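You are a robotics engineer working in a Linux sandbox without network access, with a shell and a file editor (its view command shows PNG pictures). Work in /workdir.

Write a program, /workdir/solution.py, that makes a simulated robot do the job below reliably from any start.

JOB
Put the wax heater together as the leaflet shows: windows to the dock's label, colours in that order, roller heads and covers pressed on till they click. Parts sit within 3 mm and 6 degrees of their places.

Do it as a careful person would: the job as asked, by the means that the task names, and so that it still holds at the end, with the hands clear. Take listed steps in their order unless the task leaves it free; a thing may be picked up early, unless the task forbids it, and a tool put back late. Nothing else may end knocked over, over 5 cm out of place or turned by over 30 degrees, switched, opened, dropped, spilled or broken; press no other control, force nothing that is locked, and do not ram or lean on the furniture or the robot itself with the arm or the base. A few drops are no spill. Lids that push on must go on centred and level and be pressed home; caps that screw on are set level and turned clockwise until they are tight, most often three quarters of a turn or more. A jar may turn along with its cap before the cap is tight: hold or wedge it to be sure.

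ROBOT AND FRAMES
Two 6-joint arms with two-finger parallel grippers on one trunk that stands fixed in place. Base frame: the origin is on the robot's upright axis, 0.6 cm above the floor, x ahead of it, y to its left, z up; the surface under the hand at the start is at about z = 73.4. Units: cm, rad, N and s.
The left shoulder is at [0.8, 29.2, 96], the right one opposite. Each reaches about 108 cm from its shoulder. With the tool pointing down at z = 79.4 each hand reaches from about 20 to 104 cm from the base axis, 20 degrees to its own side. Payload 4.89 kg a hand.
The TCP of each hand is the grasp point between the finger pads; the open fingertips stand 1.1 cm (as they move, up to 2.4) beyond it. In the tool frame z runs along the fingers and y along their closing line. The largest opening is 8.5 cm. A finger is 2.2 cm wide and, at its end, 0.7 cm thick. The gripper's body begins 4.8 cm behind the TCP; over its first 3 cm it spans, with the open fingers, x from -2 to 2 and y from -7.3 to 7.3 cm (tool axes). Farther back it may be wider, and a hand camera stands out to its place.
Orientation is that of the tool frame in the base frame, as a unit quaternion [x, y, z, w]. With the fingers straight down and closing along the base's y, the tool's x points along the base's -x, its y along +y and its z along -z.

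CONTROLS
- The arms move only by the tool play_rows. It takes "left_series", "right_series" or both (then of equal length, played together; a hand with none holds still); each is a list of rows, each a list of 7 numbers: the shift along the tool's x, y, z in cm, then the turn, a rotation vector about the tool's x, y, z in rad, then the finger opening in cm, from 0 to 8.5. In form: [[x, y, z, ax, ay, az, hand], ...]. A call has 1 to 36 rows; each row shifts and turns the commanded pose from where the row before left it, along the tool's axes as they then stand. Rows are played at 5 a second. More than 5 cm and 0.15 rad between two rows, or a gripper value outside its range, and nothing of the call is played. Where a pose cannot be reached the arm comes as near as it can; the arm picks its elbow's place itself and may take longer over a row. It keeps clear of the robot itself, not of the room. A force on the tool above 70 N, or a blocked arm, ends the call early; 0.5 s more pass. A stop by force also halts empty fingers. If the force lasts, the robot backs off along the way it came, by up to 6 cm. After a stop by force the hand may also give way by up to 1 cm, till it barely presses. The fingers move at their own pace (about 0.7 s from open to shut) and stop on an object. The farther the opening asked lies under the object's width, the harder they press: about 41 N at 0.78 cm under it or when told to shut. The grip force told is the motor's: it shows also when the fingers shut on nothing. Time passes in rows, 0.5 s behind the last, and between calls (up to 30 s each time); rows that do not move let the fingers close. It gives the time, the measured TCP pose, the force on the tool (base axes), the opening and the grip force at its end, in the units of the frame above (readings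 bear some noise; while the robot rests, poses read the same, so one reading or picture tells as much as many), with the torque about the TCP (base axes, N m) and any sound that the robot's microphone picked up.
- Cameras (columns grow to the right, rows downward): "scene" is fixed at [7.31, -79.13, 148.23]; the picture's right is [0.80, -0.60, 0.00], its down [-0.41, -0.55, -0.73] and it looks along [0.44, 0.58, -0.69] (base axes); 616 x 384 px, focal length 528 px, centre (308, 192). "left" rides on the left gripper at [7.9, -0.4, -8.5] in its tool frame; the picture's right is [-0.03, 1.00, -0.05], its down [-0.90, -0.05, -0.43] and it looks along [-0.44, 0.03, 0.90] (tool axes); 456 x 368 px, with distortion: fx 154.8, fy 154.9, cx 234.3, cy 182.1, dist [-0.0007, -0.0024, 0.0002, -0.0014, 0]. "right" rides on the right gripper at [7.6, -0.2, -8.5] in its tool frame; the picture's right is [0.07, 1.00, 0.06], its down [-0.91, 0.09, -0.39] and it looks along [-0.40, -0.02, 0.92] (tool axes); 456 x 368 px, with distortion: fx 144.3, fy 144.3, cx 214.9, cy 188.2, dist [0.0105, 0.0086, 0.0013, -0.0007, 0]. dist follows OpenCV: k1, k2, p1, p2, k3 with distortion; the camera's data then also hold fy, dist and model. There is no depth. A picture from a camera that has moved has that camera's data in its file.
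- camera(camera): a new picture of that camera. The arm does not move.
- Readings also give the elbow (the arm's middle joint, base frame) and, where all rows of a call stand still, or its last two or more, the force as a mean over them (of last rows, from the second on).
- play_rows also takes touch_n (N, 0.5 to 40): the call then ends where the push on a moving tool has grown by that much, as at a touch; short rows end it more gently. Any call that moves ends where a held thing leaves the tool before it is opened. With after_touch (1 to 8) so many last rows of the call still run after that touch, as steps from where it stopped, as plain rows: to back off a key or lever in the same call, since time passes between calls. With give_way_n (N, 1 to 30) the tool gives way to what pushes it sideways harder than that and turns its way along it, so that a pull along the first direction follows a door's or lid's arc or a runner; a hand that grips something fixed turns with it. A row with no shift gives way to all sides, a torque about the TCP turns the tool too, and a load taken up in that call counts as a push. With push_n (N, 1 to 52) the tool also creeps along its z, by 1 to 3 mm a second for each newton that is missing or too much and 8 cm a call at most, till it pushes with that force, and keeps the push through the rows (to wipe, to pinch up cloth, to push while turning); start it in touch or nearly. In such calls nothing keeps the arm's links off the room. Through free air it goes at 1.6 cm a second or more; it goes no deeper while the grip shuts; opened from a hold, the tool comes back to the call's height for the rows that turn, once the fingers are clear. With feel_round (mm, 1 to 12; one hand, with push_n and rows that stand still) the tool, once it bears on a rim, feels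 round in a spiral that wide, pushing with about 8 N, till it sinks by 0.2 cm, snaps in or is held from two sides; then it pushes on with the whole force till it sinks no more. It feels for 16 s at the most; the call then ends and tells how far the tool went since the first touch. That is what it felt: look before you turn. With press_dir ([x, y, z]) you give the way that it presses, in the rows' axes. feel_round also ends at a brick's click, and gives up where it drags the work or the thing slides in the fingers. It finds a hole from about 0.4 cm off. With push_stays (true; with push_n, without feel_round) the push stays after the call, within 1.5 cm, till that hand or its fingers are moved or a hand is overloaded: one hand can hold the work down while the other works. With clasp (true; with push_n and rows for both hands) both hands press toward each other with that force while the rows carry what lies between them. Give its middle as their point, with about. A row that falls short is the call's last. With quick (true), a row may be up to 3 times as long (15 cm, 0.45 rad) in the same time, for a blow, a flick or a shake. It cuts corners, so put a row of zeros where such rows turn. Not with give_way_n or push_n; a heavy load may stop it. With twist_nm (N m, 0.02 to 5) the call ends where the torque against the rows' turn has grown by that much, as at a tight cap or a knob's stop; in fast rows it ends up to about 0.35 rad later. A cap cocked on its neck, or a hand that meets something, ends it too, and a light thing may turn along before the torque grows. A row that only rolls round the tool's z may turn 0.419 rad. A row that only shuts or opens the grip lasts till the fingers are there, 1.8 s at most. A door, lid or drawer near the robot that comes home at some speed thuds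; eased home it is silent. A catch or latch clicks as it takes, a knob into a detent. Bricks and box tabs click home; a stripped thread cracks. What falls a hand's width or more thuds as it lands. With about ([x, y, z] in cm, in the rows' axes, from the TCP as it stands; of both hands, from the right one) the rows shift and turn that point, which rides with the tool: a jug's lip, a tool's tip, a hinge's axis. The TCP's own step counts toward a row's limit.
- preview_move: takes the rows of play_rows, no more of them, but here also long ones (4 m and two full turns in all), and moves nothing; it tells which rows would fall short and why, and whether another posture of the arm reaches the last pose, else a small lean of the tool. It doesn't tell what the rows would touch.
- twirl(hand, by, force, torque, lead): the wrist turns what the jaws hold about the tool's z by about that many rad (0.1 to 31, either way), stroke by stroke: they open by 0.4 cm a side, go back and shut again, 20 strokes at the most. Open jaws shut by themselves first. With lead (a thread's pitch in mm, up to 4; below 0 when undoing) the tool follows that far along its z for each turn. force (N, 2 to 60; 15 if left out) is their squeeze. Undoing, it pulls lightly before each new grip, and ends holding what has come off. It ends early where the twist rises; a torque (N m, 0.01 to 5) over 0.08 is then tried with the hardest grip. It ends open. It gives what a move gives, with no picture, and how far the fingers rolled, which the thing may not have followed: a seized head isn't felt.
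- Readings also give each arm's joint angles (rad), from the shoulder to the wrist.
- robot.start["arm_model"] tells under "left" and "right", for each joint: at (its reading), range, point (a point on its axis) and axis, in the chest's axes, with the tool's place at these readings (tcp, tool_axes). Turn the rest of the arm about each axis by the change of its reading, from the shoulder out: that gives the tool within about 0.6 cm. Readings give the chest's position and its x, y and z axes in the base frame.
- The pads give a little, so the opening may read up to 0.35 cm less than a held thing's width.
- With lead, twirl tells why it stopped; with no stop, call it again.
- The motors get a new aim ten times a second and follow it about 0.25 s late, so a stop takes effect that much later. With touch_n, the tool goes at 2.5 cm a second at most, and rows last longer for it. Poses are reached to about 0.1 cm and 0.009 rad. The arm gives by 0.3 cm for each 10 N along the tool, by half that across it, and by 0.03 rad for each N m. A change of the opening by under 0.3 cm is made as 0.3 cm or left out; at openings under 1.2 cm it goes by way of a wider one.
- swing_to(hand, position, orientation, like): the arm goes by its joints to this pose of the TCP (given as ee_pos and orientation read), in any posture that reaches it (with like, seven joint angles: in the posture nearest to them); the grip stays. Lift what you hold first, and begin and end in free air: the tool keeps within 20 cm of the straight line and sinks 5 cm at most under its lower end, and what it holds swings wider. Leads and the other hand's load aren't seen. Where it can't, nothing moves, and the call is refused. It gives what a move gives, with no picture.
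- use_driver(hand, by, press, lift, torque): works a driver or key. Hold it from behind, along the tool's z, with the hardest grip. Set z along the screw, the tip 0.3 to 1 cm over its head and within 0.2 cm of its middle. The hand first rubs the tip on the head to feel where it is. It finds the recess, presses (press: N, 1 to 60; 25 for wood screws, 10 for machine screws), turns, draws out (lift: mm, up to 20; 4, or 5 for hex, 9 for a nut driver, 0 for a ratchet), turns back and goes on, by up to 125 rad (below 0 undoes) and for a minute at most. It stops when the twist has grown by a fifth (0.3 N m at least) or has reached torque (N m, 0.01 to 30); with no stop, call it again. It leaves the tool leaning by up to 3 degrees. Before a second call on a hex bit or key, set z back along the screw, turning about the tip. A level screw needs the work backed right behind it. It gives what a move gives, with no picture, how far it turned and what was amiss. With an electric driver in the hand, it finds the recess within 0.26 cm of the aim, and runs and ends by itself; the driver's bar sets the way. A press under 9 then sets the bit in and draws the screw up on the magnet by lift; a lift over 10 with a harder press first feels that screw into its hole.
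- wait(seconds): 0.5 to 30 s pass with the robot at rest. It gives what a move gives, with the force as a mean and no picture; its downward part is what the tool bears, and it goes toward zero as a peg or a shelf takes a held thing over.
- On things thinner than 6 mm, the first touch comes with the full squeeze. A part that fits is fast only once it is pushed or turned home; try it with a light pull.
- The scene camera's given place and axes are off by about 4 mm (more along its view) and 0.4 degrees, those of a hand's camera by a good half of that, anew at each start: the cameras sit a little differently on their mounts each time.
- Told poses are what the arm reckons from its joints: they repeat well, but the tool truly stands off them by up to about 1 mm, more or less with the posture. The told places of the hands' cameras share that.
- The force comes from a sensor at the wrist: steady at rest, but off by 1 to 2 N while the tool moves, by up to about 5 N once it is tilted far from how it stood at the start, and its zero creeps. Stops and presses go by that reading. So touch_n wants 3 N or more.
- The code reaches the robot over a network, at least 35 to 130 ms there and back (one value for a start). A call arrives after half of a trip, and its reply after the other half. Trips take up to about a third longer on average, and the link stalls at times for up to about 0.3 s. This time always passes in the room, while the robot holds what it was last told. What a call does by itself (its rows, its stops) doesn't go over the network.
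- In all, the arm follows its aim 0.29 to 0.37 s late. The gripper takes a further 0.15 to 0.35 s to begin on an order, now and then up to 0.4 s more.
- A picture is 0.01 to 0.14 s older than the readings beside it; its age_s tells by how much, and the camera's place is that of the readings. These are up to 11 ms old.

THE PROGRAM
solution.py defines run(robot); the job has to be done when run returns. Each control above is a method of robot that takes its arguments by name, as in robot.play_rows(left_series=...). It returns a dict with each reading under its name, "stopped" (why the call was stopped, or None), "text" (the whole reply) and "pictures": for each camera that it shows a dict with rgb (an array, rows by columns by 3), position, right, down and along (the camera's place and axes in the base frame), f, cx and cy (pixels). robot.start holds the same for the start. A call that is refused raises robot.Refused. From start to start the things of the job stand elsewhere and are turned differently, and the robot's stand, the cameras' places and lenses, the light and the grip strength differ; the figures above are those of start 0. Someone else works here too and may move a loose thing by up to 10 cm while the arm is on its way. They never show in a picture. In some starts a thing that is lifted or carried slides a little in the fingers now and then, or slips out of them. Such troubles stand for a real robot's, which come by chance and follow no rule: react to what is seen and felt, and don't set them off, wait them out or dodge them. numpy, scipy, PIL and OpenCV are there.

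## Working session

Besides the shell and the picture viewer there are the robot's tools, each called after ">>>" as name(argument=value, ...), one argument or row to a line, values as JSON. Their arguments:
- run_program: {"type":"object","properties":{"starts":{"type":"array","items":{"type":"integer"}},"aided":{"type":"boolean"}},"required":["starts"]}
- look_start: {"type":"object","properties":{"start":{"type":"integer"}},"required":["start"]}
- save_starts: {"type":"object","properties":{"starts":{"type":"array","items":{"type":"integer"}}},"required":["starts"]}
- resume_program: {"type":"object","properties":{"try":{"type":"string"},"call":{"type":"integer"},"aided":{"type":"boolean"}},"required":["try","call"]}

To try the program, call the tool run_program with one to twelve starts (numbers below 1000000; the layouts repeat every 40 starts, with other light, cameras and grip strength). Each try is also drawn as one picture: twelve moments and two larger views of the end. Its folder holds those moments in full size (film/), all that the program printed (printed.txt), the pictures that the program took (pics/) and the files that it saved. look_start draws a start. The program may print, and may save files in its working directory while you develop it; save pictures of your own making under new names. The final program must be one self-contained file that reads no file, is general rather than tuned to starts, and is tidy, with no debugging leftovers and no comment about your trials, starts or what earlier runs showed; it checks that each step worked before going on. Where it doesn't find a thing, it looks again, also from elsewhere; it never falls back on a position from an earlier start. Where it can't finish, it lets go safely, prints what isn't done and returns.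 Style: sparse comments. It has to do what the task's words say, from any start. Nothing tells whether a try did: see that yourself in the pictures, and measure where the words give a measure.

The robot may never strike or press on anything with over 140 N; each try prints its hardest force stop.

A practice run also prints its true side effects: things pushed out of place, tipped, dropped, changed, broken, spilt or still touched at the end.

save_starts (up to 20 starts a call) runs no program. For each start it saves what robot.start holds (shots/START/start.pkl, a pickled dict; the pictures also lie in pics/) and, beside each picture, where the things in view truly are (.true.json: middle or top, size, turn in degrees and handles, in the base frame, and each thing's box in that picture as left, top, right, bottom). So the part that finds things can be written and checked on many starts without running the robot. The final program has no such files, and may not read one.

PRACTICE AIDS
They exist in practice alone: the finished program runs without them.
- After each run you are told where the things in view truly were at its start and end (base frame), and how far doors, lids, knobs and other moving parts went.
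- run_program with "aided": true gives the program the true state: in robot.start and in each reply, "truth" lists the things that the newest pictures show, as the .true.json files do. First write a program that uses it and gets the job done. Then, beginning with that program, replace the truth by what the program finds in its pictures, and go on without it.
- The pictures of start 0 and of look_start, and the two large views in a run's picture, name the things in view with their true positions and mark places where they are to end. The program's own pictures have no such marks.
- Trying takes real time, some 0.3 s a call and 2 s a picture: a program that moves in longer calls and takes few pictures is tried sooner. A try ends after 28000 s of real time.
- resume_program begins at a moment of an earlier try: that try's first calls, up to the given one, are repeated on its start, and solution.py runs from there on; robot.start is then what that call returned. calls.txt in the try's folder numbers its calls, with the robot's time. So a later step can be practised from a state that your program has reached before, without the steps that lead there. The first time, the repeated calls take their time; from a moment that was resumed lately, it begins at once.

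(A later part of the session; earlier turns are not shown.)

```bash
cd /workdir; ls; wc -l src/*.py dev/*.py; cat runs/011_start0/notes.txt | head -120
```

```text
data
dev
pics
runs
shots
solution.py
src
start0
  148 src/a_geometry.py
  157 src/b_shapes.py
   87 src/c_views.py
   92 src/d_edges.py
  171 src/e_search.py
  190 src/f_arms.py
  173 src/g_plan.py
  302 src/h_job.py
    5 dev/build.py
   10 dev/data.py
   25 dev/ex1.py
   26 dev/ex2.py
   19 dev/ex3.py
   30 dev/ex4.py
   20 dev/leaf.py
   43 dev/lib.py
   68 dev/mini.py
   11 dev/mont.py
   30 dev/rect0.py
   25 dev/stack0.py
   23 dev/stats.py
   38 dev/t_plan.py
   18 dev/t_search.py
   32 dev/v0.py
   42 dev/wrap.py
 1785 total
47 dock 
47 survey heater [(0.8), (0.76), (0.75)]
47 survey yellow cartridge [(0.59)]
47 survey pink cartridge [(0.6)]
47 survey green cartridge [(0.39)]
47 survey roller head [(0.7), (0.69), (0.66)]
47 survey cover [(0.59), (0.49), (0.46)]
55 inspect heater 4 0.81 0.21 | true-est [0.03 0.04 0.01] yaw -0.5 tilt 0/0
58 hover heater 0.77 left y 0 0 5.7 | true-est [0.03 0.04 0.01] yaw -0.5 tilt 0/0
61 gripped heater 3.4 | true-est [0.05 0.06 0.01] yaw -0.5 tilt 0/0
63 carried heater 3.4 | true-est [ 0.01 -0.    0.05] yaw 0.3 tilt 1/0
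63   over [0.05 0.05 3.51] [-0.2, -0.2, 0.1] 143.1 False 
64   mouth [-0.04  0.02  1.73] [-0.6, 0.0, -0.1] 146.5 False 
65   lower [-0.03  0.03 -0.03] [-0.4, 0.7, 0.3] 148.8 False stopped in row 7 (left hand): the force 
66   press [-0.02  0.07 -0.05] [-2.2, 3.3, 12.6] 150.6 False 
70 released heater | true-est [ 0.16  0.05 -0.04] yaw -0.3 tilt 0/0
79 inspect heater 4 0.83 0.22 | true-est [0.01 0.   0.01] yaw -0.2 tilt 0/0
81 hover heater 0.73 left y 0 0 5.7 | true-est [0.01 0.   0.01] yaw -0.2 tilt 0/0
84 gripped heater 3.4 | true-est [0.01 0.01 0.01] yaw -0.3 tilt 0/0
86 carried heater 3.4 | true-est [0.06 0.05 0.07] yaw -0.1 tilt 0/0
86   over [-0.01 -0.1   3.49] [-0.5, 0.0, -0.4] 197.1 False 
87   mouth [-0.03  0.    1.74] [-0.3, -0.2, -0.4] 200.5 False 
88   lower [ 0.01  0.05 -0.06] [-1.4, 1.0, 5.4] 202.8 False 
89   press [ 0.03  0.08 -0.06] [-0.8, 0.6, 11.5] 204.6 False 
93 released heater | true-est [ 0.06  0.06 -0.04] yaw -0.3 tilt 0/0
102 inspect heater 4 0.84 0.19 | true-est [0.05 0.07 0.01] yaw -0.1 tilt 0/0
104 hover heater 0.71 left y 0 0 5.7 | true-est [0.05 0.07 0.01] yaw -0.1 tilt 0/0
107 gripped heater 3.4 | true-est [ 0.06 -0.01  0.01] yaw 0.0 tilt 0/0
110 carried heater 3.4 | true-est [ 0.06 -0.01  0.02] yaw -0.3 tilt 0/0
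110   over [-0.05  0.2   3.54] [-0.2, -0.1, -0.3] 256.0 False 
111   mouth [-0.04 -0.03  1.76] [2.1, 0.5, 0.3] 259.6 False 
112   lower [-0.01 -0.04 -0.04] [1.7, -0.2, 5.0] 261.9 False 
113   press [-0.   -0.04 -0.04] [0.1, -0.2, 11.1] 263.7 False 
117 released heater | true-est [-0.04  0.04 -0.04] yaw 0.7 tilt 0/0
128 inspect green cartridge 4 0.47 0.76 | true-est [0.07 0.1  0.01] yaw -0.6 tilt 0/0
132 hover green cartridge 0.51 left y 0 0 4.0 | true-est [0.07 0.1  0.01] yaw -0.6 tilt 0/0
135 gripped green cartridge 2.32 | true-est [-0.02  0.1   0.01] yaw -0.8 tilt 0/0
137 carried green cartridge 2.32 | true-est [-0.06  0.03  0.02] yaw -0.1 tilt 1/0
137   over [-0.02  0.02  9.34] [-0.8, 0.2, 0.0] 320.6 False 
138   mouth [0.   0.03 7.64] [-0.5, 0.1, 2.7] 324.0 False 
139   lower [0.   0.04 7.56] [-0.4, -0.1, 0.3] 325.4 False stopped in row 3 (left hand): the force 
140   press [0.03 0.07 7.47] [-1.1, 0.2, 10.5] 327.2 False 
144 released green cartridge | true-est [0.06 0.04 7.46] yaw -0.3 tilt 1/0
153 inspect pink cartridge 4 0.63 0.77 | true-est [0.07 0.03 0.01] yaw 0.1 tilt 0/0
155 hover pink cartridge 0.64 right y 0 0 4.0 | true-est [0.07 0.03 0.01] yaw 0.1 tilt 0/0
158 gripped pink cartridge 2.27 | true-est [-0.01  0.03  0.01] yaw 0.0 tilt 1/0
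161 carried pink cartridge 2.27 | true-est [0.02 0.05 3.47] yaw -0.3 tilt 1/0
161   over [-0.1   0.04  9.39] [-2.1, 1.3, 48.3] 373.8 False 
162   mouth [ 0.01 -0.02  9.07] [0.0, 0.1, 2.2] 375.4 False stopped in row 4 (right hand): the force
163   feel [0.03 0.11 8.98] [1.6, 0.1, 7.7] 392.9 False 
164   lower [0.13 0.06 9.  ] [0.6, -0.3, 2.7] 394.1 False stopped in row 3 (right hand): the force
165   press [0.1  0.03 8.99] [1.0, -0.5, 10.5] 396.0 False 
166 HEARD ['heard: thud']
169 released pink cartridge | true-est [-0.84 26.85 -8.04] yaw -61.3 tilt 90/0
176 inspect yellow cartridge 3 0.52 0.61 | true-est [0.03 0.06 0.01] yaw 1.0 tilt 0/0
178 hover yellow cartridge 0.5 right y 0 0 4.0 | true-est [0.03 0.06 0.01] yaw 1.0 tilt 0/0
181 gripped yellow cartridge 2.32 | true-est [-0.02  0.    0.01] yaw -0.1 tilt 0/0
184 carried yellow cartridge 2.32 | true-est [0.08 0.08 0.07] yaw -0.1 tilt 1/0
184   over [0.03 0.08 9.29] [-0.2, -0.5, -0.2] 443.1 False 
185   mouth [-0.01 -0.02  7.67] [0.8, -0.7, -0.2] 446.5 False 
186   lower [-0.01 -0.01  7.62] [0.5, -0.4, 1.6] 447.8 False stopped in row 3 (right hand): the force
187   press [-0.02 -0.01  7.62] [-0.8, -1.7, 9.9] 449.6 False 
191 released yellow cartridge | true-est [0.06 0.06 7.66] yaw -0.3 tilt 1/0
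201 inspect roller head 4 0.63 0.77 | true-est [-0.01 -0.01  0.06] yaw 0.4 tilt 90/90
205 hover roller head 0.6 right x 45 45 2.6 | true-est [-0.01 -0.01  0.06] yaw 0.4 tilt 90/90
208 gripped roller head 4.67 | true-est [-0.   -0.01  0.06] yaw 0.4 tilt 90/90
211 TROUBLE the arm fell short
237 survey heater []
237 survey yellow cartridge []
237 survey pink cartridge []
237 survey green cartridge []
237 survey roller head [(0.7), (0.63), (0.32)]
237 survey cover [(0.59), (0.59), (0.51)]
245 inspect roller head 4 0.61 0.78 | true-est [ 0.02 -0.02  0.06] yaw -0.3 tilt 90/90
249 hover roller head 0.54 right x 38 52 2.6 | true-est [ 0.02 -0.02  0.06] yaw -0.3 tilt 90/90
252 gripped roller head 4.67 | true-est [0.02 0.04 0.06] yaw -0.4 tilt 90/90
253 HEARD ['heard: thud']
254 carried roller head 4.72 | true-est [0.36 0.07 1.45] yaw 0.7 tilt 42/0
254   over [ 0.02 -0.    2.11] [0.3, -0.2, 1.5] 609.7 False 
255   mouth [0.01 0.01 2.1 ] [0.1, 0.2, 2.6] 611.1 False stopped in row 3 (right hand): the force
256   feel [-0.    0.14  2.13] [-1.3, 0.1, 9.8] 628.6 False 
257   lower [-0.01  0.11  2.13] [-0.3, 0.0, 3.2] 629.9 False stopped in row 3 (right hand): the force
258   press [-0.01  0.09  2.05] [-0.4, 0.8, 29.0] 631.8 False 
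259   press [-0.03  0.16  1.96] [-1.4, 1.4, 48.7] 633.6 False 
260 HEARD ['heard: thud']
263 released roller head | true-est [-13.84   8.05 -14.24] yaw -88.3 tilt 90/0
267 inspect roller head 2 0.08 6.1 | true-est [ 7.18 61.54  1.26] yaw -80.0 tilt 90/90
267 TROUBLE the roller head is no longer where it was
293 survey heater []
293 survey yellow cartridge []
293 survey pink cartridge []
293 survey green cartridge []
293 survey roller head [(0.69), (0.66)]
293 survey cover [(0.58), (0.56), (0.42)]
303 inspect roller head 4 0.63 0.99 | true-est [-0.02 -0.05  0.06] yaw -0.2 tilt 90/90
307 hover roller head 0.58 right x 45 45 2.6 | true-est [-0.02 -0.05  0.06] yaw -0.2 tilt 90/90
310 gripped roller head 4.72 | true-est [ 0.09 -0.05  0.06] yaw -0.1 tilt 90/90
312 carried roller head 4.72 | true-est [0.08 0.05 0.08] yaw 0.3 tilt 0/0
312   over [-0.11 -0.01  2.08] [-1.8, -0.8, -1.6] 756.3 False 
313 HEARD ['heard: thud']
313   mouth [ 0.04 -0.02  0.24] [-0.6, -0.5, -1.7] 760.0 False 
314   press [ 0.02 -0.01 -2.73] [-0.5, -0.7, -1.2] 761.8 False 
315   press [ 0.02 -0.04 -2.8 ] [-2.9, -3.9, 48.2] 763.6 False 
319 released roller head | true-est [  0.06  -0.04 -10.34] yaw -1.3 tilt 0/0
327 inspect roller head 4 0.6 0.99 | true-est [0.07 0.03 0.06] yaw -0.3 tilt 90/90
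329 hover roller head 0.63 right x 15 75 3.1 | true-est [0.07 0.03 0.06] yaw -0.3 tilt 90/90
332 gripped roller head 4.67 | true-est [0.06 0.   0.06] yaw -0.0 tilt 90/90
336 carried roller head 4.67 | true-est [ 0.06 -0.    0.06] yaw 0.2 tilt 0/0
336   over [-0.05 -0.    2.29] [-4.2, -4.4, 19.3] 809.8 False 
337   mouth [ 0.04 -0.03  2.25] [-1.2, -0.2, -2.1] 811.3 False stopped in row 4 (right hand): the force
338   feel [ 0.05 -0.33  2.18] [-0.3, -2.6, 6.2] 828.8 False 
339   lower [ 0.03 -0.37  2.22] [-1.4, -0.9, -1.1] 830.1 False stopped in row 3 (right hand): the force
340   press [ 0.13 -0.43  2.07] [-0.4, -7.6, 27.3] 831.9 False 
341   press [ 0.32 -0.43  1.78] [2.4, -12.4, 46.7] 833.8 False 
345 released roller head | true-est [-0.34  0.84  2.56] yaw 0.7 tilt 0/0
353 inspect cover 4 0.66 0.25 | true-est [0.04 0.05 0.01] yaw 0.4 tilt 90/90
355 hover cover 0.65 right x 23 68 5.4 | true-est [0.04 0.05 0.01] yaw 0.4 tilt 90/90
358 gripped cover 5.59 | true-est [0.02 0.03 0.01] yaw -0.6 tilt 90/90
360 carried cover 5.59 | true-est [0.07 0.04 0.  ] yaw -0.5 tilt 0/0
360   over [-0.01 -0.01  6.15] [-1.9, -0.8, -3.2] 880.1 False 
```

```bash
cd /workdir; cat src/f_arms.py src/h_job.py
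```

```text
# ---------------------------------------------------------------- arms

TRUNK = np.array([span((-20, 17), (-58, 58), (60, 81))]
                 + [box((17, 17, 26), (6, y, 92)) for y in (-42, 42)])
OPEN = 8.5


class Arm:
    """Where one arm's links are for a pose of its tool, and how it gets from pose to pose."""

    def __init__(self, hand, eye):
        self.hand, self.eye = hand, eye
        self.sign = 1 if hand == 'left' else -1
        self.base, self.offset = np.array([6, 42 * self.sign, 96.0]), -13.4 * self.sign
        self.park = shift(42, 58 * self.sign, 112) @ spin(Z, 23 * self.sign) @ spin(Y, 180)
        self.grippers = {}

    def gripper(self, opening):
        if opening not in self.grippers:
            camera = box((8.6, 5.6, 7.4), self.eye + (-0.8, 0, -2.1))
            self.grippers[opening] = np.array([*gripper_boxes(opening), camera])
        return self.grippers[opening]

    def wrist(self, origin, z):
        """The wrist's centre, the normal of the arm's plane and the middle wrist axis."""
        centre = origin - 24.2 * z
        dx, dy, _ = centre - self.base
        pan = np.arctan2(dy, dx) - np.arcsin(self.offset / max(np.hypot(dx, dy), 13.4))
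        normal = np.array([-np.sin(pan), np.cos(pan), 0])
        return centre, normal, cross(z, normal)

    def roll(self, tool):
        zero = -self.wrist(place(tool), tool[:3, 2])[2]
        return np.arctan2(-zero @ tool[:3, 1], zero @ tool[:3, 0])

    def stretch(self, tool):
        """Distance from shoulder to wrist; infinite where the arm can't take the pose."""
        centre, normal, axis = self.wrist(place(tool), tool[:3, 2])
        out = centre - self.offset * normal - 10 * unit(axis) - self.base
        fine = (norm(axis) > 0.4 and abs(self.roll(tool)) < 2.95 and norm(out) < 79.7
                and out @ cross(normal, Z) > 14 and norm((centre - self.base)[:2]) > 24)
        return norm(out) if fine else np.inf

    def links(self, tool):
        """Boxes of the two wrist housings, the forearm and the upper arm."""
        centre, normal, axis = self.wrist(place(tool), tool[:3, 2])
        knee = centre - 10 * unit(axis)
        end = knee - self.offset * normal
        out = end - self.base
        along = (norm(out) ** 2 + 42.5 ** 2 - 39.2 ** 2) / (2 * norm(out))
        elbow = self.base + along * unit(out) + np.sqrt(max(42.5 ** 2 - along ** 2, 0)) * cross(unit(out), normal)
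        return np.array([rod(centre, knee, normal, 4.3), rod(knee, end, unit(axis), 5),
                         rod(end, elbow, normal, 5), shift(*self.offset * normal) @ rod(elbow, self.base, normal, 6)])

    def clearance(self, tool, opening, obstacles, load=None):
        """The least room around fingers, arm and load; coarse parts count as nearer."""
        if not np.isfinite(self.stretch(tool)):
            return -np.inf
        gripper, links = tool @ self.gripper(opening), self.links(tool)
        room = gaps([*gripper, *links[:3], gripper[0] if load is None else tool @ load], obstacles).min(1)
        return min(room[:6].min(), room[6:-4].min() - 0.4, room[-4:-1].min() - 1, room[-1],
                   gaps(gripper[-4:], links[2:]).min() - 1)

    def between(self, start, goal, share):
        """A pose on the straight way, with the wrist rolling within its range."""
        origin = place(start) + share * (place(goal) - place(start))
        z = turn(share * turn_between(start[:3, 2], goal[:3, 2]))[:3, :3] @ start[:3, 2]
        roll = self.roll(start) + share * (self.roll(goal) - self.roll(start))
        x = turn(z * roll)[:3, :3] @ -unit(self.wrist(origin, z)[2])
        return pose_of(np.column_stack([x, cross(z, x), z]), origin)

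    def length(self, start, goal):
        """About how many rows a leg takes at full speed."""
        turning = np.hypot(self.roll(goal) - self.roll(start), norm(turn_between(start[:3, 2], goal[:3, 2])))
        return max(norm(place(goal) - place(start)) / 4.5, turning / 0.14)

    def route(self, start, goal, opening, obstacles, load=None):
        """Waypoints of the lowest free way between two poses, or None."""
        def room(tool):
            return self.clearance(tool, opening, obstacles, load)

        def free(a, b, least):
            shares = np.linspace(0, 1, int(1.5 * self.length(a, b)) + 2)[1:]
            return all(room(self.between(a, b, share)) > least for share in shares)

        def raised(tool, height):
            rises = np.arange(max(height - tool[2, 3], 0), 0, -1.5)
            return next((shift(z=z) @ tool for z in rises if np.isfinite(self.stretch(shift(z=z) @ tool))), tool)

        ends = min(room(start) - 0.3, room(goal) - 0.3, 0.2)
        for least, inward in ((2.0, 0), (2.0, 1), (0.8, 0), (0.8, 1)):
            for height in min(start[2, 3], goal[2, 3]) + np.arange(0, 31, 3):
                way = [raised(start, height), raised(goal, height)]
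                if inward:
                    middle = self.between(*way, 0.5)
                    middle[:2, 3] = (middle[:2, 3] + (45, 0)) / 2
                    middle[2, 3] = max(middle[2, 3], height)
                    way.insert(1, middle)
                if (min(map(room, way)) > least and all(free(a, b, least) for a, b in zip(way, way[1:]))
                        and free(start, way[0], ends) and free(goal, way[-1], ends)):
                    return [*way, goal]
        return None


class Trouble(Exception):
    """A step did not work out."""


class Rig:
    """The robot's controls, in poses."""

    def __init__(self, robot):
        self.robot, self.state = robot, robot.start
        self.arms, self.cameras, self.asked = [], {}, dict.fromkeys(HANDS, OPEN)
        for hand in HANDS:
            picture = self.robot.camera(camera=hand)['pictures'][hand]
            self.cameras[hand] = Camera(picture)
            self.arms.append(Arm(hand, apply(inv(self.tool(hand)), np.array(picture['position']))))

    def tool(self, hand):
        axes = Rotation.from_quat(self.state[hand + '_orientation']).as_matrix()
        return pose_of(axes, self.state[hand + '_ee_pos'])

    def opening(self, hand):
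        return float(np.clip(self.state[hand + '_opening'], 0, OPEN))

    def look(self, hand):
        picture = self.robot.camera(camera=hand)['pictures'][hand]
        return View(self.cameras[hand], picture, self.tool(hand), self.opening(hand))

    def play(self, hand, steps, **options):
        """Play rows of shifts and turns; gives why they stopped, or None."""
        rows = [[*map(float, step), float(self.asked[hand])] for step in steps]
        for first in range(0, len(rows), 36):
            self.state = self.robot.play_rows(**{hand + '_series': rows[first:first + 36]}, **options)
            if self.state['stopped']:
                break
        return self.state['stopped']

    def grip(self, hand, opening):
        self.asked[hand] = opening
        self.play(hand, np.zeros((1, 6)))
        return self.opening(hand)

    def legs(self, arm, waypoints):
        """Rows for each leg of a way, easing in and out."""
        start = self.tool(arm.hand)
        for goal in waypoints:
            if arm.length(start, goal) < 0.005:
                continue
            for count in itertools.count(int(arm.length(start, goal)) + 3):
                pace = np.minimum(np.minimum(np.arange(count), np.arange(count)[::-1]) + 0.7, 2.5)
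                poses = [start] + [arm.between(start, goal, share) for share in pace.cumsum() / pace.sum()]
                steps = np.array([np.r_[place(step), turn_vector(step)] for step in inv(poses[:-1]) @ poses[1:]])
                if norm(steps[:, :3], axis=1).max() < 4.9 and norm(steps[:, 3:], axis=1).max() < 0.148:
                    break
                if count > 150:
                    raise Trouble('the wrist would have to flip over')
            yield list(steps)
            start = goal

    def follow(self, arm, waypoints):
        """Move through free air, and check that the tool arrived."""
        steps = sum(self.legs(arm, waypoints), [])
        for _ in range(3):
            stopped = self.play(arm.hand, steps + [np.zeros(6)])
            if stopped:
                raise Trouble(stopped)
            left = arm.length(self.tool(arm.hand), waypoints[-1])
            if left < 0.2 and norm(place(self.tool(arm.hand)) - place(waypoints[-1])) < 0.25:
                return
            if left > 2:
                break
            steps = sum(self.legs(arm, waypoints[-1:]), [])
        raise Trouble('the arm fell short')

    def probe(self, hand, goal, force, step=0.4):
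        """Move straight and slowly until the goal or a touch; tells whether it touched."""
        move = inv(self.tool(hand)) @ goal
        count = min(int(norm(place(move)) / step) + 1, 36)
        return bool(self.play(hand, [np.r_[place(move), turn_vector(move)] / count] * count, touch_n=force))

    def press(self, hand, force, rows=5, **options):
        """Push straight down; tells whether something snapped in."""
        down = [float(v) for v in -self.tool(hand)[2, :3]]
        self.play(hand, np.zeros((rows, 6)), push_n=force, press_dir=down, **options)
        return any('snap' in line or 'click' in line
                   for line in self.state['text'].splitlines() if 'heard' in line)


# ---------------------------------------------------------------- the job

WHOLE_TABLE = ((-51, 58), (-27, 16))
ORDER = (1, 0, 2)
STEPS = [[(HEATER, slot) for slot in ORDER], [(CARTRIDGES[slot], slot) for slot in ORDER],
         [(HEAD, slot) for slot in ORDER], [(COVER, slot) for slot in ORDER]]
SHOWN = 0.3


class Job:
    def __init__(self, robot):
        self.rig = Rig(robot)
        self.arms = self.rig.arms
        self.bench = self.active = None
        self.todo = [task for step in STEPS for task in step]

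    # moving about

    def surroundings(self, arm, held=None):
        """Obstacles on the way, with a layer over the table for whatever may have been moved."""
        other = self.arms[1 - self.arms.index(arm)]
        tall = held is None and any(kind.step < 2 for kind, _ in self.todo)
        layer = self.bench.dock @ span((-52, 60), (-26, 30), (TABLE, 11.2 if tall else 3.5))
        return np.array([*self.bench.obstacles(held), layer,
                         *other.park @ other.gripper(OPEN), *other.links(other.park)])

    def pose(self, arm):
        return self.rig.tool(arm.hand)

    def go(self, arm, goal, held=None, hold=None):
        """Move one arm to a pose, with the other one parked; tells whether there was a way."""
        opening = max(self.rig.asked[arm.hand], round(self.rig.opening(arm.hand), 1))
        load = None if held is None else hold @ held.kind.box
        way = arm.route(self.pose(arm), goal, opening, self.surroundings(arm, held), load)
        if way is None:
            return False
        if self.active not in (None, arm):
            self.park()
        self.active = arm
        self.rig.follow(arm, way)
        return True

    def park(self):
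        if self.active and not self.go(self.active, self.active.park):
            raise Trouble('no free way to park an arm')
        self.active = None

    def lift(self, arm, height):
        self.rig.follow(arm, [shift(z=height) @ self.pose(arm)])

    # looking

    def find_dock(self):
        views, dock = [], None
        for arm in self.arms:
            self.rig.follow(arm, [shift(z=max(112 - self.pose(arm)[2, 3], 0)) @ self.pose(arm), arm.park])
        for x, y, lean in ((60, 16, 12), (75, 10, 20), (45, 20, 0)):
            for arm in self.arms:
                self.rig.follow(arm, [shift(x, arm.sign * y, 112) @ spin(Y, 180 - lean)])
                views.append(self.rig.look(arm.hand))
                self.rig.follow(arm, [arm.park])
            dock = spot_dock(views)
            if dock is not None:
                break
        else:
            raise Trouble('the dock was not found')
        dock = calibrate(dock, views)
        learn_colours(dock, views)
        self.bench = Bench(self.arms, dock, leaflet_box(dock, views))
        views += self.sweep(0, calibrating=True)
        dock = calibrate(dock, views)
        learn_colours(dock, views)
        self.bench = Bench(self.arms, dock, leaflet_box(dock, views))
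        note('dock', dock=dock, cameras={h: vars(c) for h, c in self.rig.cameras.items()})  # DEV
        return views

    def sweep(self, round_, calibrating=False):
        """Pictures of the whole table, each half by the nearer hand."""
        views, aside = [], (0, 4, -4)[round_ % 3]
        stands = [(x + aside, y + aside, 31, 0, -5) for x, y in ((41, -20), (41, 4), (24, 4), (24, -20), (7, -20), (7, 4))]
        if calibrating:
            stands += [(0, -13, 23, 0, 20), (3, 0, 25, 75, 0), (-3, 0, 25, -75, 0)]
        for arm in sorted(self.arms, key=lambda arm: arm is not self.active):
            self.rig.asked[arm.hand] = OPEN
            for x, y, z, yaw, lean in stands:
                for back in range(0, 25, 2):
                    tool = (self.bench.dock @ shift(-arm.sign * x, y - back * (1 if y > -15 else -1), z)
                            @ spin(Z, 90 - arm.sign * yaw) @ spin(Y, 180 - lean - (0 if yaw or y < -15 else 2.5 * back))
                            @ shift(*-arm.eye))
                    if arm.clearance(tool, OPEN, self.surroundings(arm)) > 1 and self.go(arm, tool):
                        views.append(self.rig.look(arm.hand))
                        break
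        return views

    def survey(self, views=None):
        """Find all loose parts anew, looking again from elsewhere while some are missing."""
        bench = self.bench
        views = views or self.sweep(0)
        for round_ in (1, 2):
            bench.parts = [part for part in bench.parts if part.slot is not None]
            for kind in (HEATER, *CARTRIDGES, HEAD, COVER):
                count = sum(task[0] is kind for task in self.todo)
                fits = search(kind, bench.dock, views, bench.others(), WHOLE_TABLE, count) if count else []
                bench.parts += [Part(kind, fit.pose) for fit in fits if fit.share > SHOWN]
                note('survey', kind.name, [round(f.share, 2) for f in fits], poses=[f.pose for f in fits])  # DEV
            if len(bench.loose()) == len(self.todo) or round_ == 2:
                return
            views = views + self.sweep(round_)

    def look_at(self, target, bearing, near):
        """A close, slanting picture of a point from one side, or None."""
        options = []
        for arm, far, rise, aside, roll in itertools.product(
                self.arms, (0, 4, 9), (50, 62), (0, -18, 18), range(0, 360, 30)):
            sight = -apply(spin(Z, bearing) @ spin(Y, -rise), X)
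            aim = turn(turn_between(-Z, sight)) @ spin(Y, 180) @ spin(Z, roll) @ spin(X, aside) @ spin(Y, 11)
            tool = shift(*target - (near + far) * sight) @ aim @ shift(*-arm.eye)
            if tilt(tool) < 0.95 and np.isfinite(arm.stretch(tool)):
                cost = arm.length(self.pose(arm), tool) + 3 * far + (rise - 50) + 15 * (arm is not self.active)
                options.append((cost, len(options), arm, tool))
        around = {arm: self.surroundings(arm) for arm in self.arms}
        roomy = ((arm, tool) for _, _, arm, tool in sorted(options) if arm.clearance(tool, OPEN, around[arm]) > 2.1)
        for arm, tool in itertools.islice(roomy, 5):
            self.rig.asked[arm.hand] = OPEN
            if self.go(arm, tool):
                return self.rig.look(arm.hand)
        return None

    def inspect(self, part):
        """Look at a part from close by to get its exact pose; tells whether it is there."""
        kind, bench = part.kind, self.bench
        level = part.pose[:3, abs(part.pose[2, :3]).argmin()]
        bearing = np.degrees(np.arctan2(level[1], level[0])) + 45
        views = []
        for quarter in range(4):
            view = self.look_at(place(part.pose), bearing + 90 * quarter, 15 + 0.7 * kind.size[2])
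            views += [view] if view else []
        if len(views) < 2:
            return False
        fit, margin = examine(kind, part.pose, bench.dock, views, bench.others(part))
        note('inspect', kind.name, len(views), round(fit.share, 2), round(margin, 2), before=part.pose, pose=fit.pose, others=bench.others(part))  # DEV
        part.pose = fit.pose
        aid(part)  # DEV
        return fit.share > SHOWN

    # handling

    def take(self, part, transfer):
        """Grip and lift a part; gives its pose in the hand, or None if there is no way to it."""
        arm, grasp, rig = transfer.arm, transfer.grasp, self.rig
        tool = part.pose @ grasp.pose
        pads = apply(tool @ arm.gripper(transfer.before)[0], CUBE)
        rise = apply(part.box, CUBE)[:, 2].max() - pads[:, 2].min() + 1.5
        hover = shift(z=part.kind.mouth - part.kind.home + part.kind.size[2] / 2 + 2) @ transfer.goal @ grasp.pose
        if not arm.route(tool, hover, grasp.width, self.surroundings(arm, part), inv(grasp.pose) @ part.kind.box):
            return None
        rig.asked[arm.hand] = transfer.before
        if not self.go(arm, shift(z=rise) @ tool):
            return None
        view = rig.look(arm.hand)
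        share, _ = support(part.kind.shape, part.pose, [view], [*self.bench.dock @ SCREENS, *self.bench.others(part)])
        note('hover', part.kind.name, round(share, 2), arm.hand, 'xyz'[grasp.axis], round(np.degrees(tilt(tool))), round(np.degrees(tilt(hover))), round(grasp.area, 1), pose=part.pose, others=self.bench.others(part))  # DEV
        if share < 0.15:
            raise Trouble('the part is no longer where it was')
        if rig.probe(arm.hand, tool, 7) and self.pose(arm)[2, 3] > tool[2, 3] + 0.25:
            self.lift(arm, rise)
            raise Trouble('the fingers met something')
        width = rig.grip(arm.hand, 0)
        if abs(width - grasp.width) > 0.4:
            rig.grip(arm.hand, transfer.before)
            self.lift(arm, rise)
            raise Trouble('the grip missed')
        hold = inv(self.pose(arm)) @ part.pose
        hold[:3, :3], hold[1, 3] = grasp.pose[:3, :3].T, 0
        rig.look(arm.hand)  # DEV
        note('gripped', part.kind.name, width, pose=self.pose(arm) @ hold)  # DEV
        return hold

    def bring(self, part, transfer, hold, height):
        """Carry a held part to this height above its goal; gives the tool's pose at the goal."""
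        arm = transfer.arm
        if not self.go(arm, shift(z=height) @ transfer.goal @ inv(hold), part, hold):
            raise Trouble('no free way for the part')
        self.rig.look(arm.hand)
        note('carried', part.kind.name, self.rig.opening(arm.hand), pose=self.pose(arm) @ hold)  # DEV
        if abs(self.rig.opening(arm.hand) - transfer.grasp.width) > 0.4:
            raise Trouble('the part slipped out')
        return transfer.goal @ inv(hold)

    def let_go(self, part, transfer):
        self.rig.grip(transfer.arm.hand, transfer.after)
        part.pose = transfer.goal
        self.lift(transfer.arm, 4.5)
        self.rig.look(transfer.arm.hand)  # DEV
        note('released', part.kind.name, pose=part.pose)  # DEV

    def set_down(self, part, transfer, hold):
        target = self.bring(part, transfer, hold, 1.5)
        self.rig.probe(transfer.arm.hand, shift(z=-0.4) @ target, 4, 0.15)
        self.let_go(part, transfer)

    def seat(self, part, transfer, hold):
        """Lower a held part into its seat and press it home."""
        kind, rig, hand = part.kind, self.rig, transfer.arm.hand
        depth = kind.mouth - kind.home + kind.size[2] / 2
        target = self.bring(part, transfer, hold, depth + 1.2)

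        def left():
            return rig.tool(hand)[2, 3] - target[2, 3]

        def lower(force):
            return rig.probe(hand, shift(z=-left() - 0.3) @ rig.tool(hand), force, 0.3)

        def tell(what):  # DEV
            note('  ' + what, place(inv(self.bench.dock) @ rig.tool(hand) @ hold) - place(inv(self.bench.dock) @ transfer.goal), rig.state[hand + '_ft_force'], rig.state['clock'], 'snap' in rig.state['text'], (rig.state['stopped'] or '')[:40])  # DEV
        tell('over')  # DEV
        touched = rig.probe(hand, shift(z=depth - 0.6) @ target, 4, 0.15)
        tell('mouth')  # DEV
        if touched:
            rig.press(hand, 12, feel_round=4)
            tell('feel')  # DEV
        if left() > 0.6:
            lower(8)
            tell('lower')  # DEV
        for force in ((12,), (12,), (30, 50), (25, 45))[kind.step]:
            snapped = rig.press(hand, force)
            tell('press')  # DEV
            if snapped:
                break
        self.let_go(part, transfer)

    def carry(self, part, ways, put):
        """Take a part by the first of the ways that the arm can go, and put it there."""
        for transfer in itertools.islice(ways, 12):
            hold = self.take(part, transfer)
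            if hold is not None:
                put(part, transfer, hold)
                return True
        return False

    def make_room(self, part, slot):
        """Set a part down in the open, or else the neighbour that is in the way."""
        bench = self.bench
        if bench.can_take(part) and self.carry(part, bench.to_free_spot(part, slot), self.set_down):
            return
        for other in sorted(bench.loose(), key=lambda other: gaps(other.box, part.box).min())[:4]:
            if other is not part and bench.can_take(other) and self.inspect(other):
                if self.carry(other, bench.to_free_spot(other, slot), self.set_down):
                    return
        raise Trouble('there is no room to take the ' + part.kind.name)

    def choose(self, tasks):
        """The task and the part that are easiest to do now."""
        options = []
        for kind, slot in dict(reversed(tasks)).items():
            for part in self.bench.loose(kind):
                transfer = next(self.bench.to_seat(part, slot, enough=0.5), None)
                cost = transfer.cost + (transfer.arm is not self.active) if transfer else 99 - self.bench.can_take(part)
                options.append((cost, len(options), part, slot))
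        if not options:
            raise Trouble('no part for this step is in sight')
        return min(options)[2:]

    def advance(self, tasks):
        part, slot = self.choose(tasks)
        if not self.inspect(part):
            raise Trouble('the ' + part.kind.name + ' is no longer where it was')
        if self.carry(part, self.bench.to_seat(part, slot), self.seat):
            part.slot = slot
            self.todo.remove((part.kind, slot))
        else:
            self.make_room(part, slot)

    def work(self):
        self.survey(self.find_dock())
        for _ in range(6):
            shut_in = next(filter(self.bench.gets_shut_in, self.bench.loose()), None)
            if shut_in and self.inspect(shut_in) and self.bench.gets_shut_in(shut_in):
                self.make_room(shut_in, 1)
        for step in STEPS:
            for _ in range(9):
                tasks = [task for task in step if task in self.todo]
                if not tasks:
                    break
                try:
                    self.advance(tasks)
                except Trouble as trouble:
                    note('TROUBLE', trouble)  # DEV
                    self.survey()
        self.park()


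def run(robot):
    job = Job(robot)
    try:
        job.work()
    except Trouble as trouble:
        print('Stopped:', trouble)
    for kind, slot in job.todo:
        print(f'Not done: {kind.name} in slot {slot + 1}')
```

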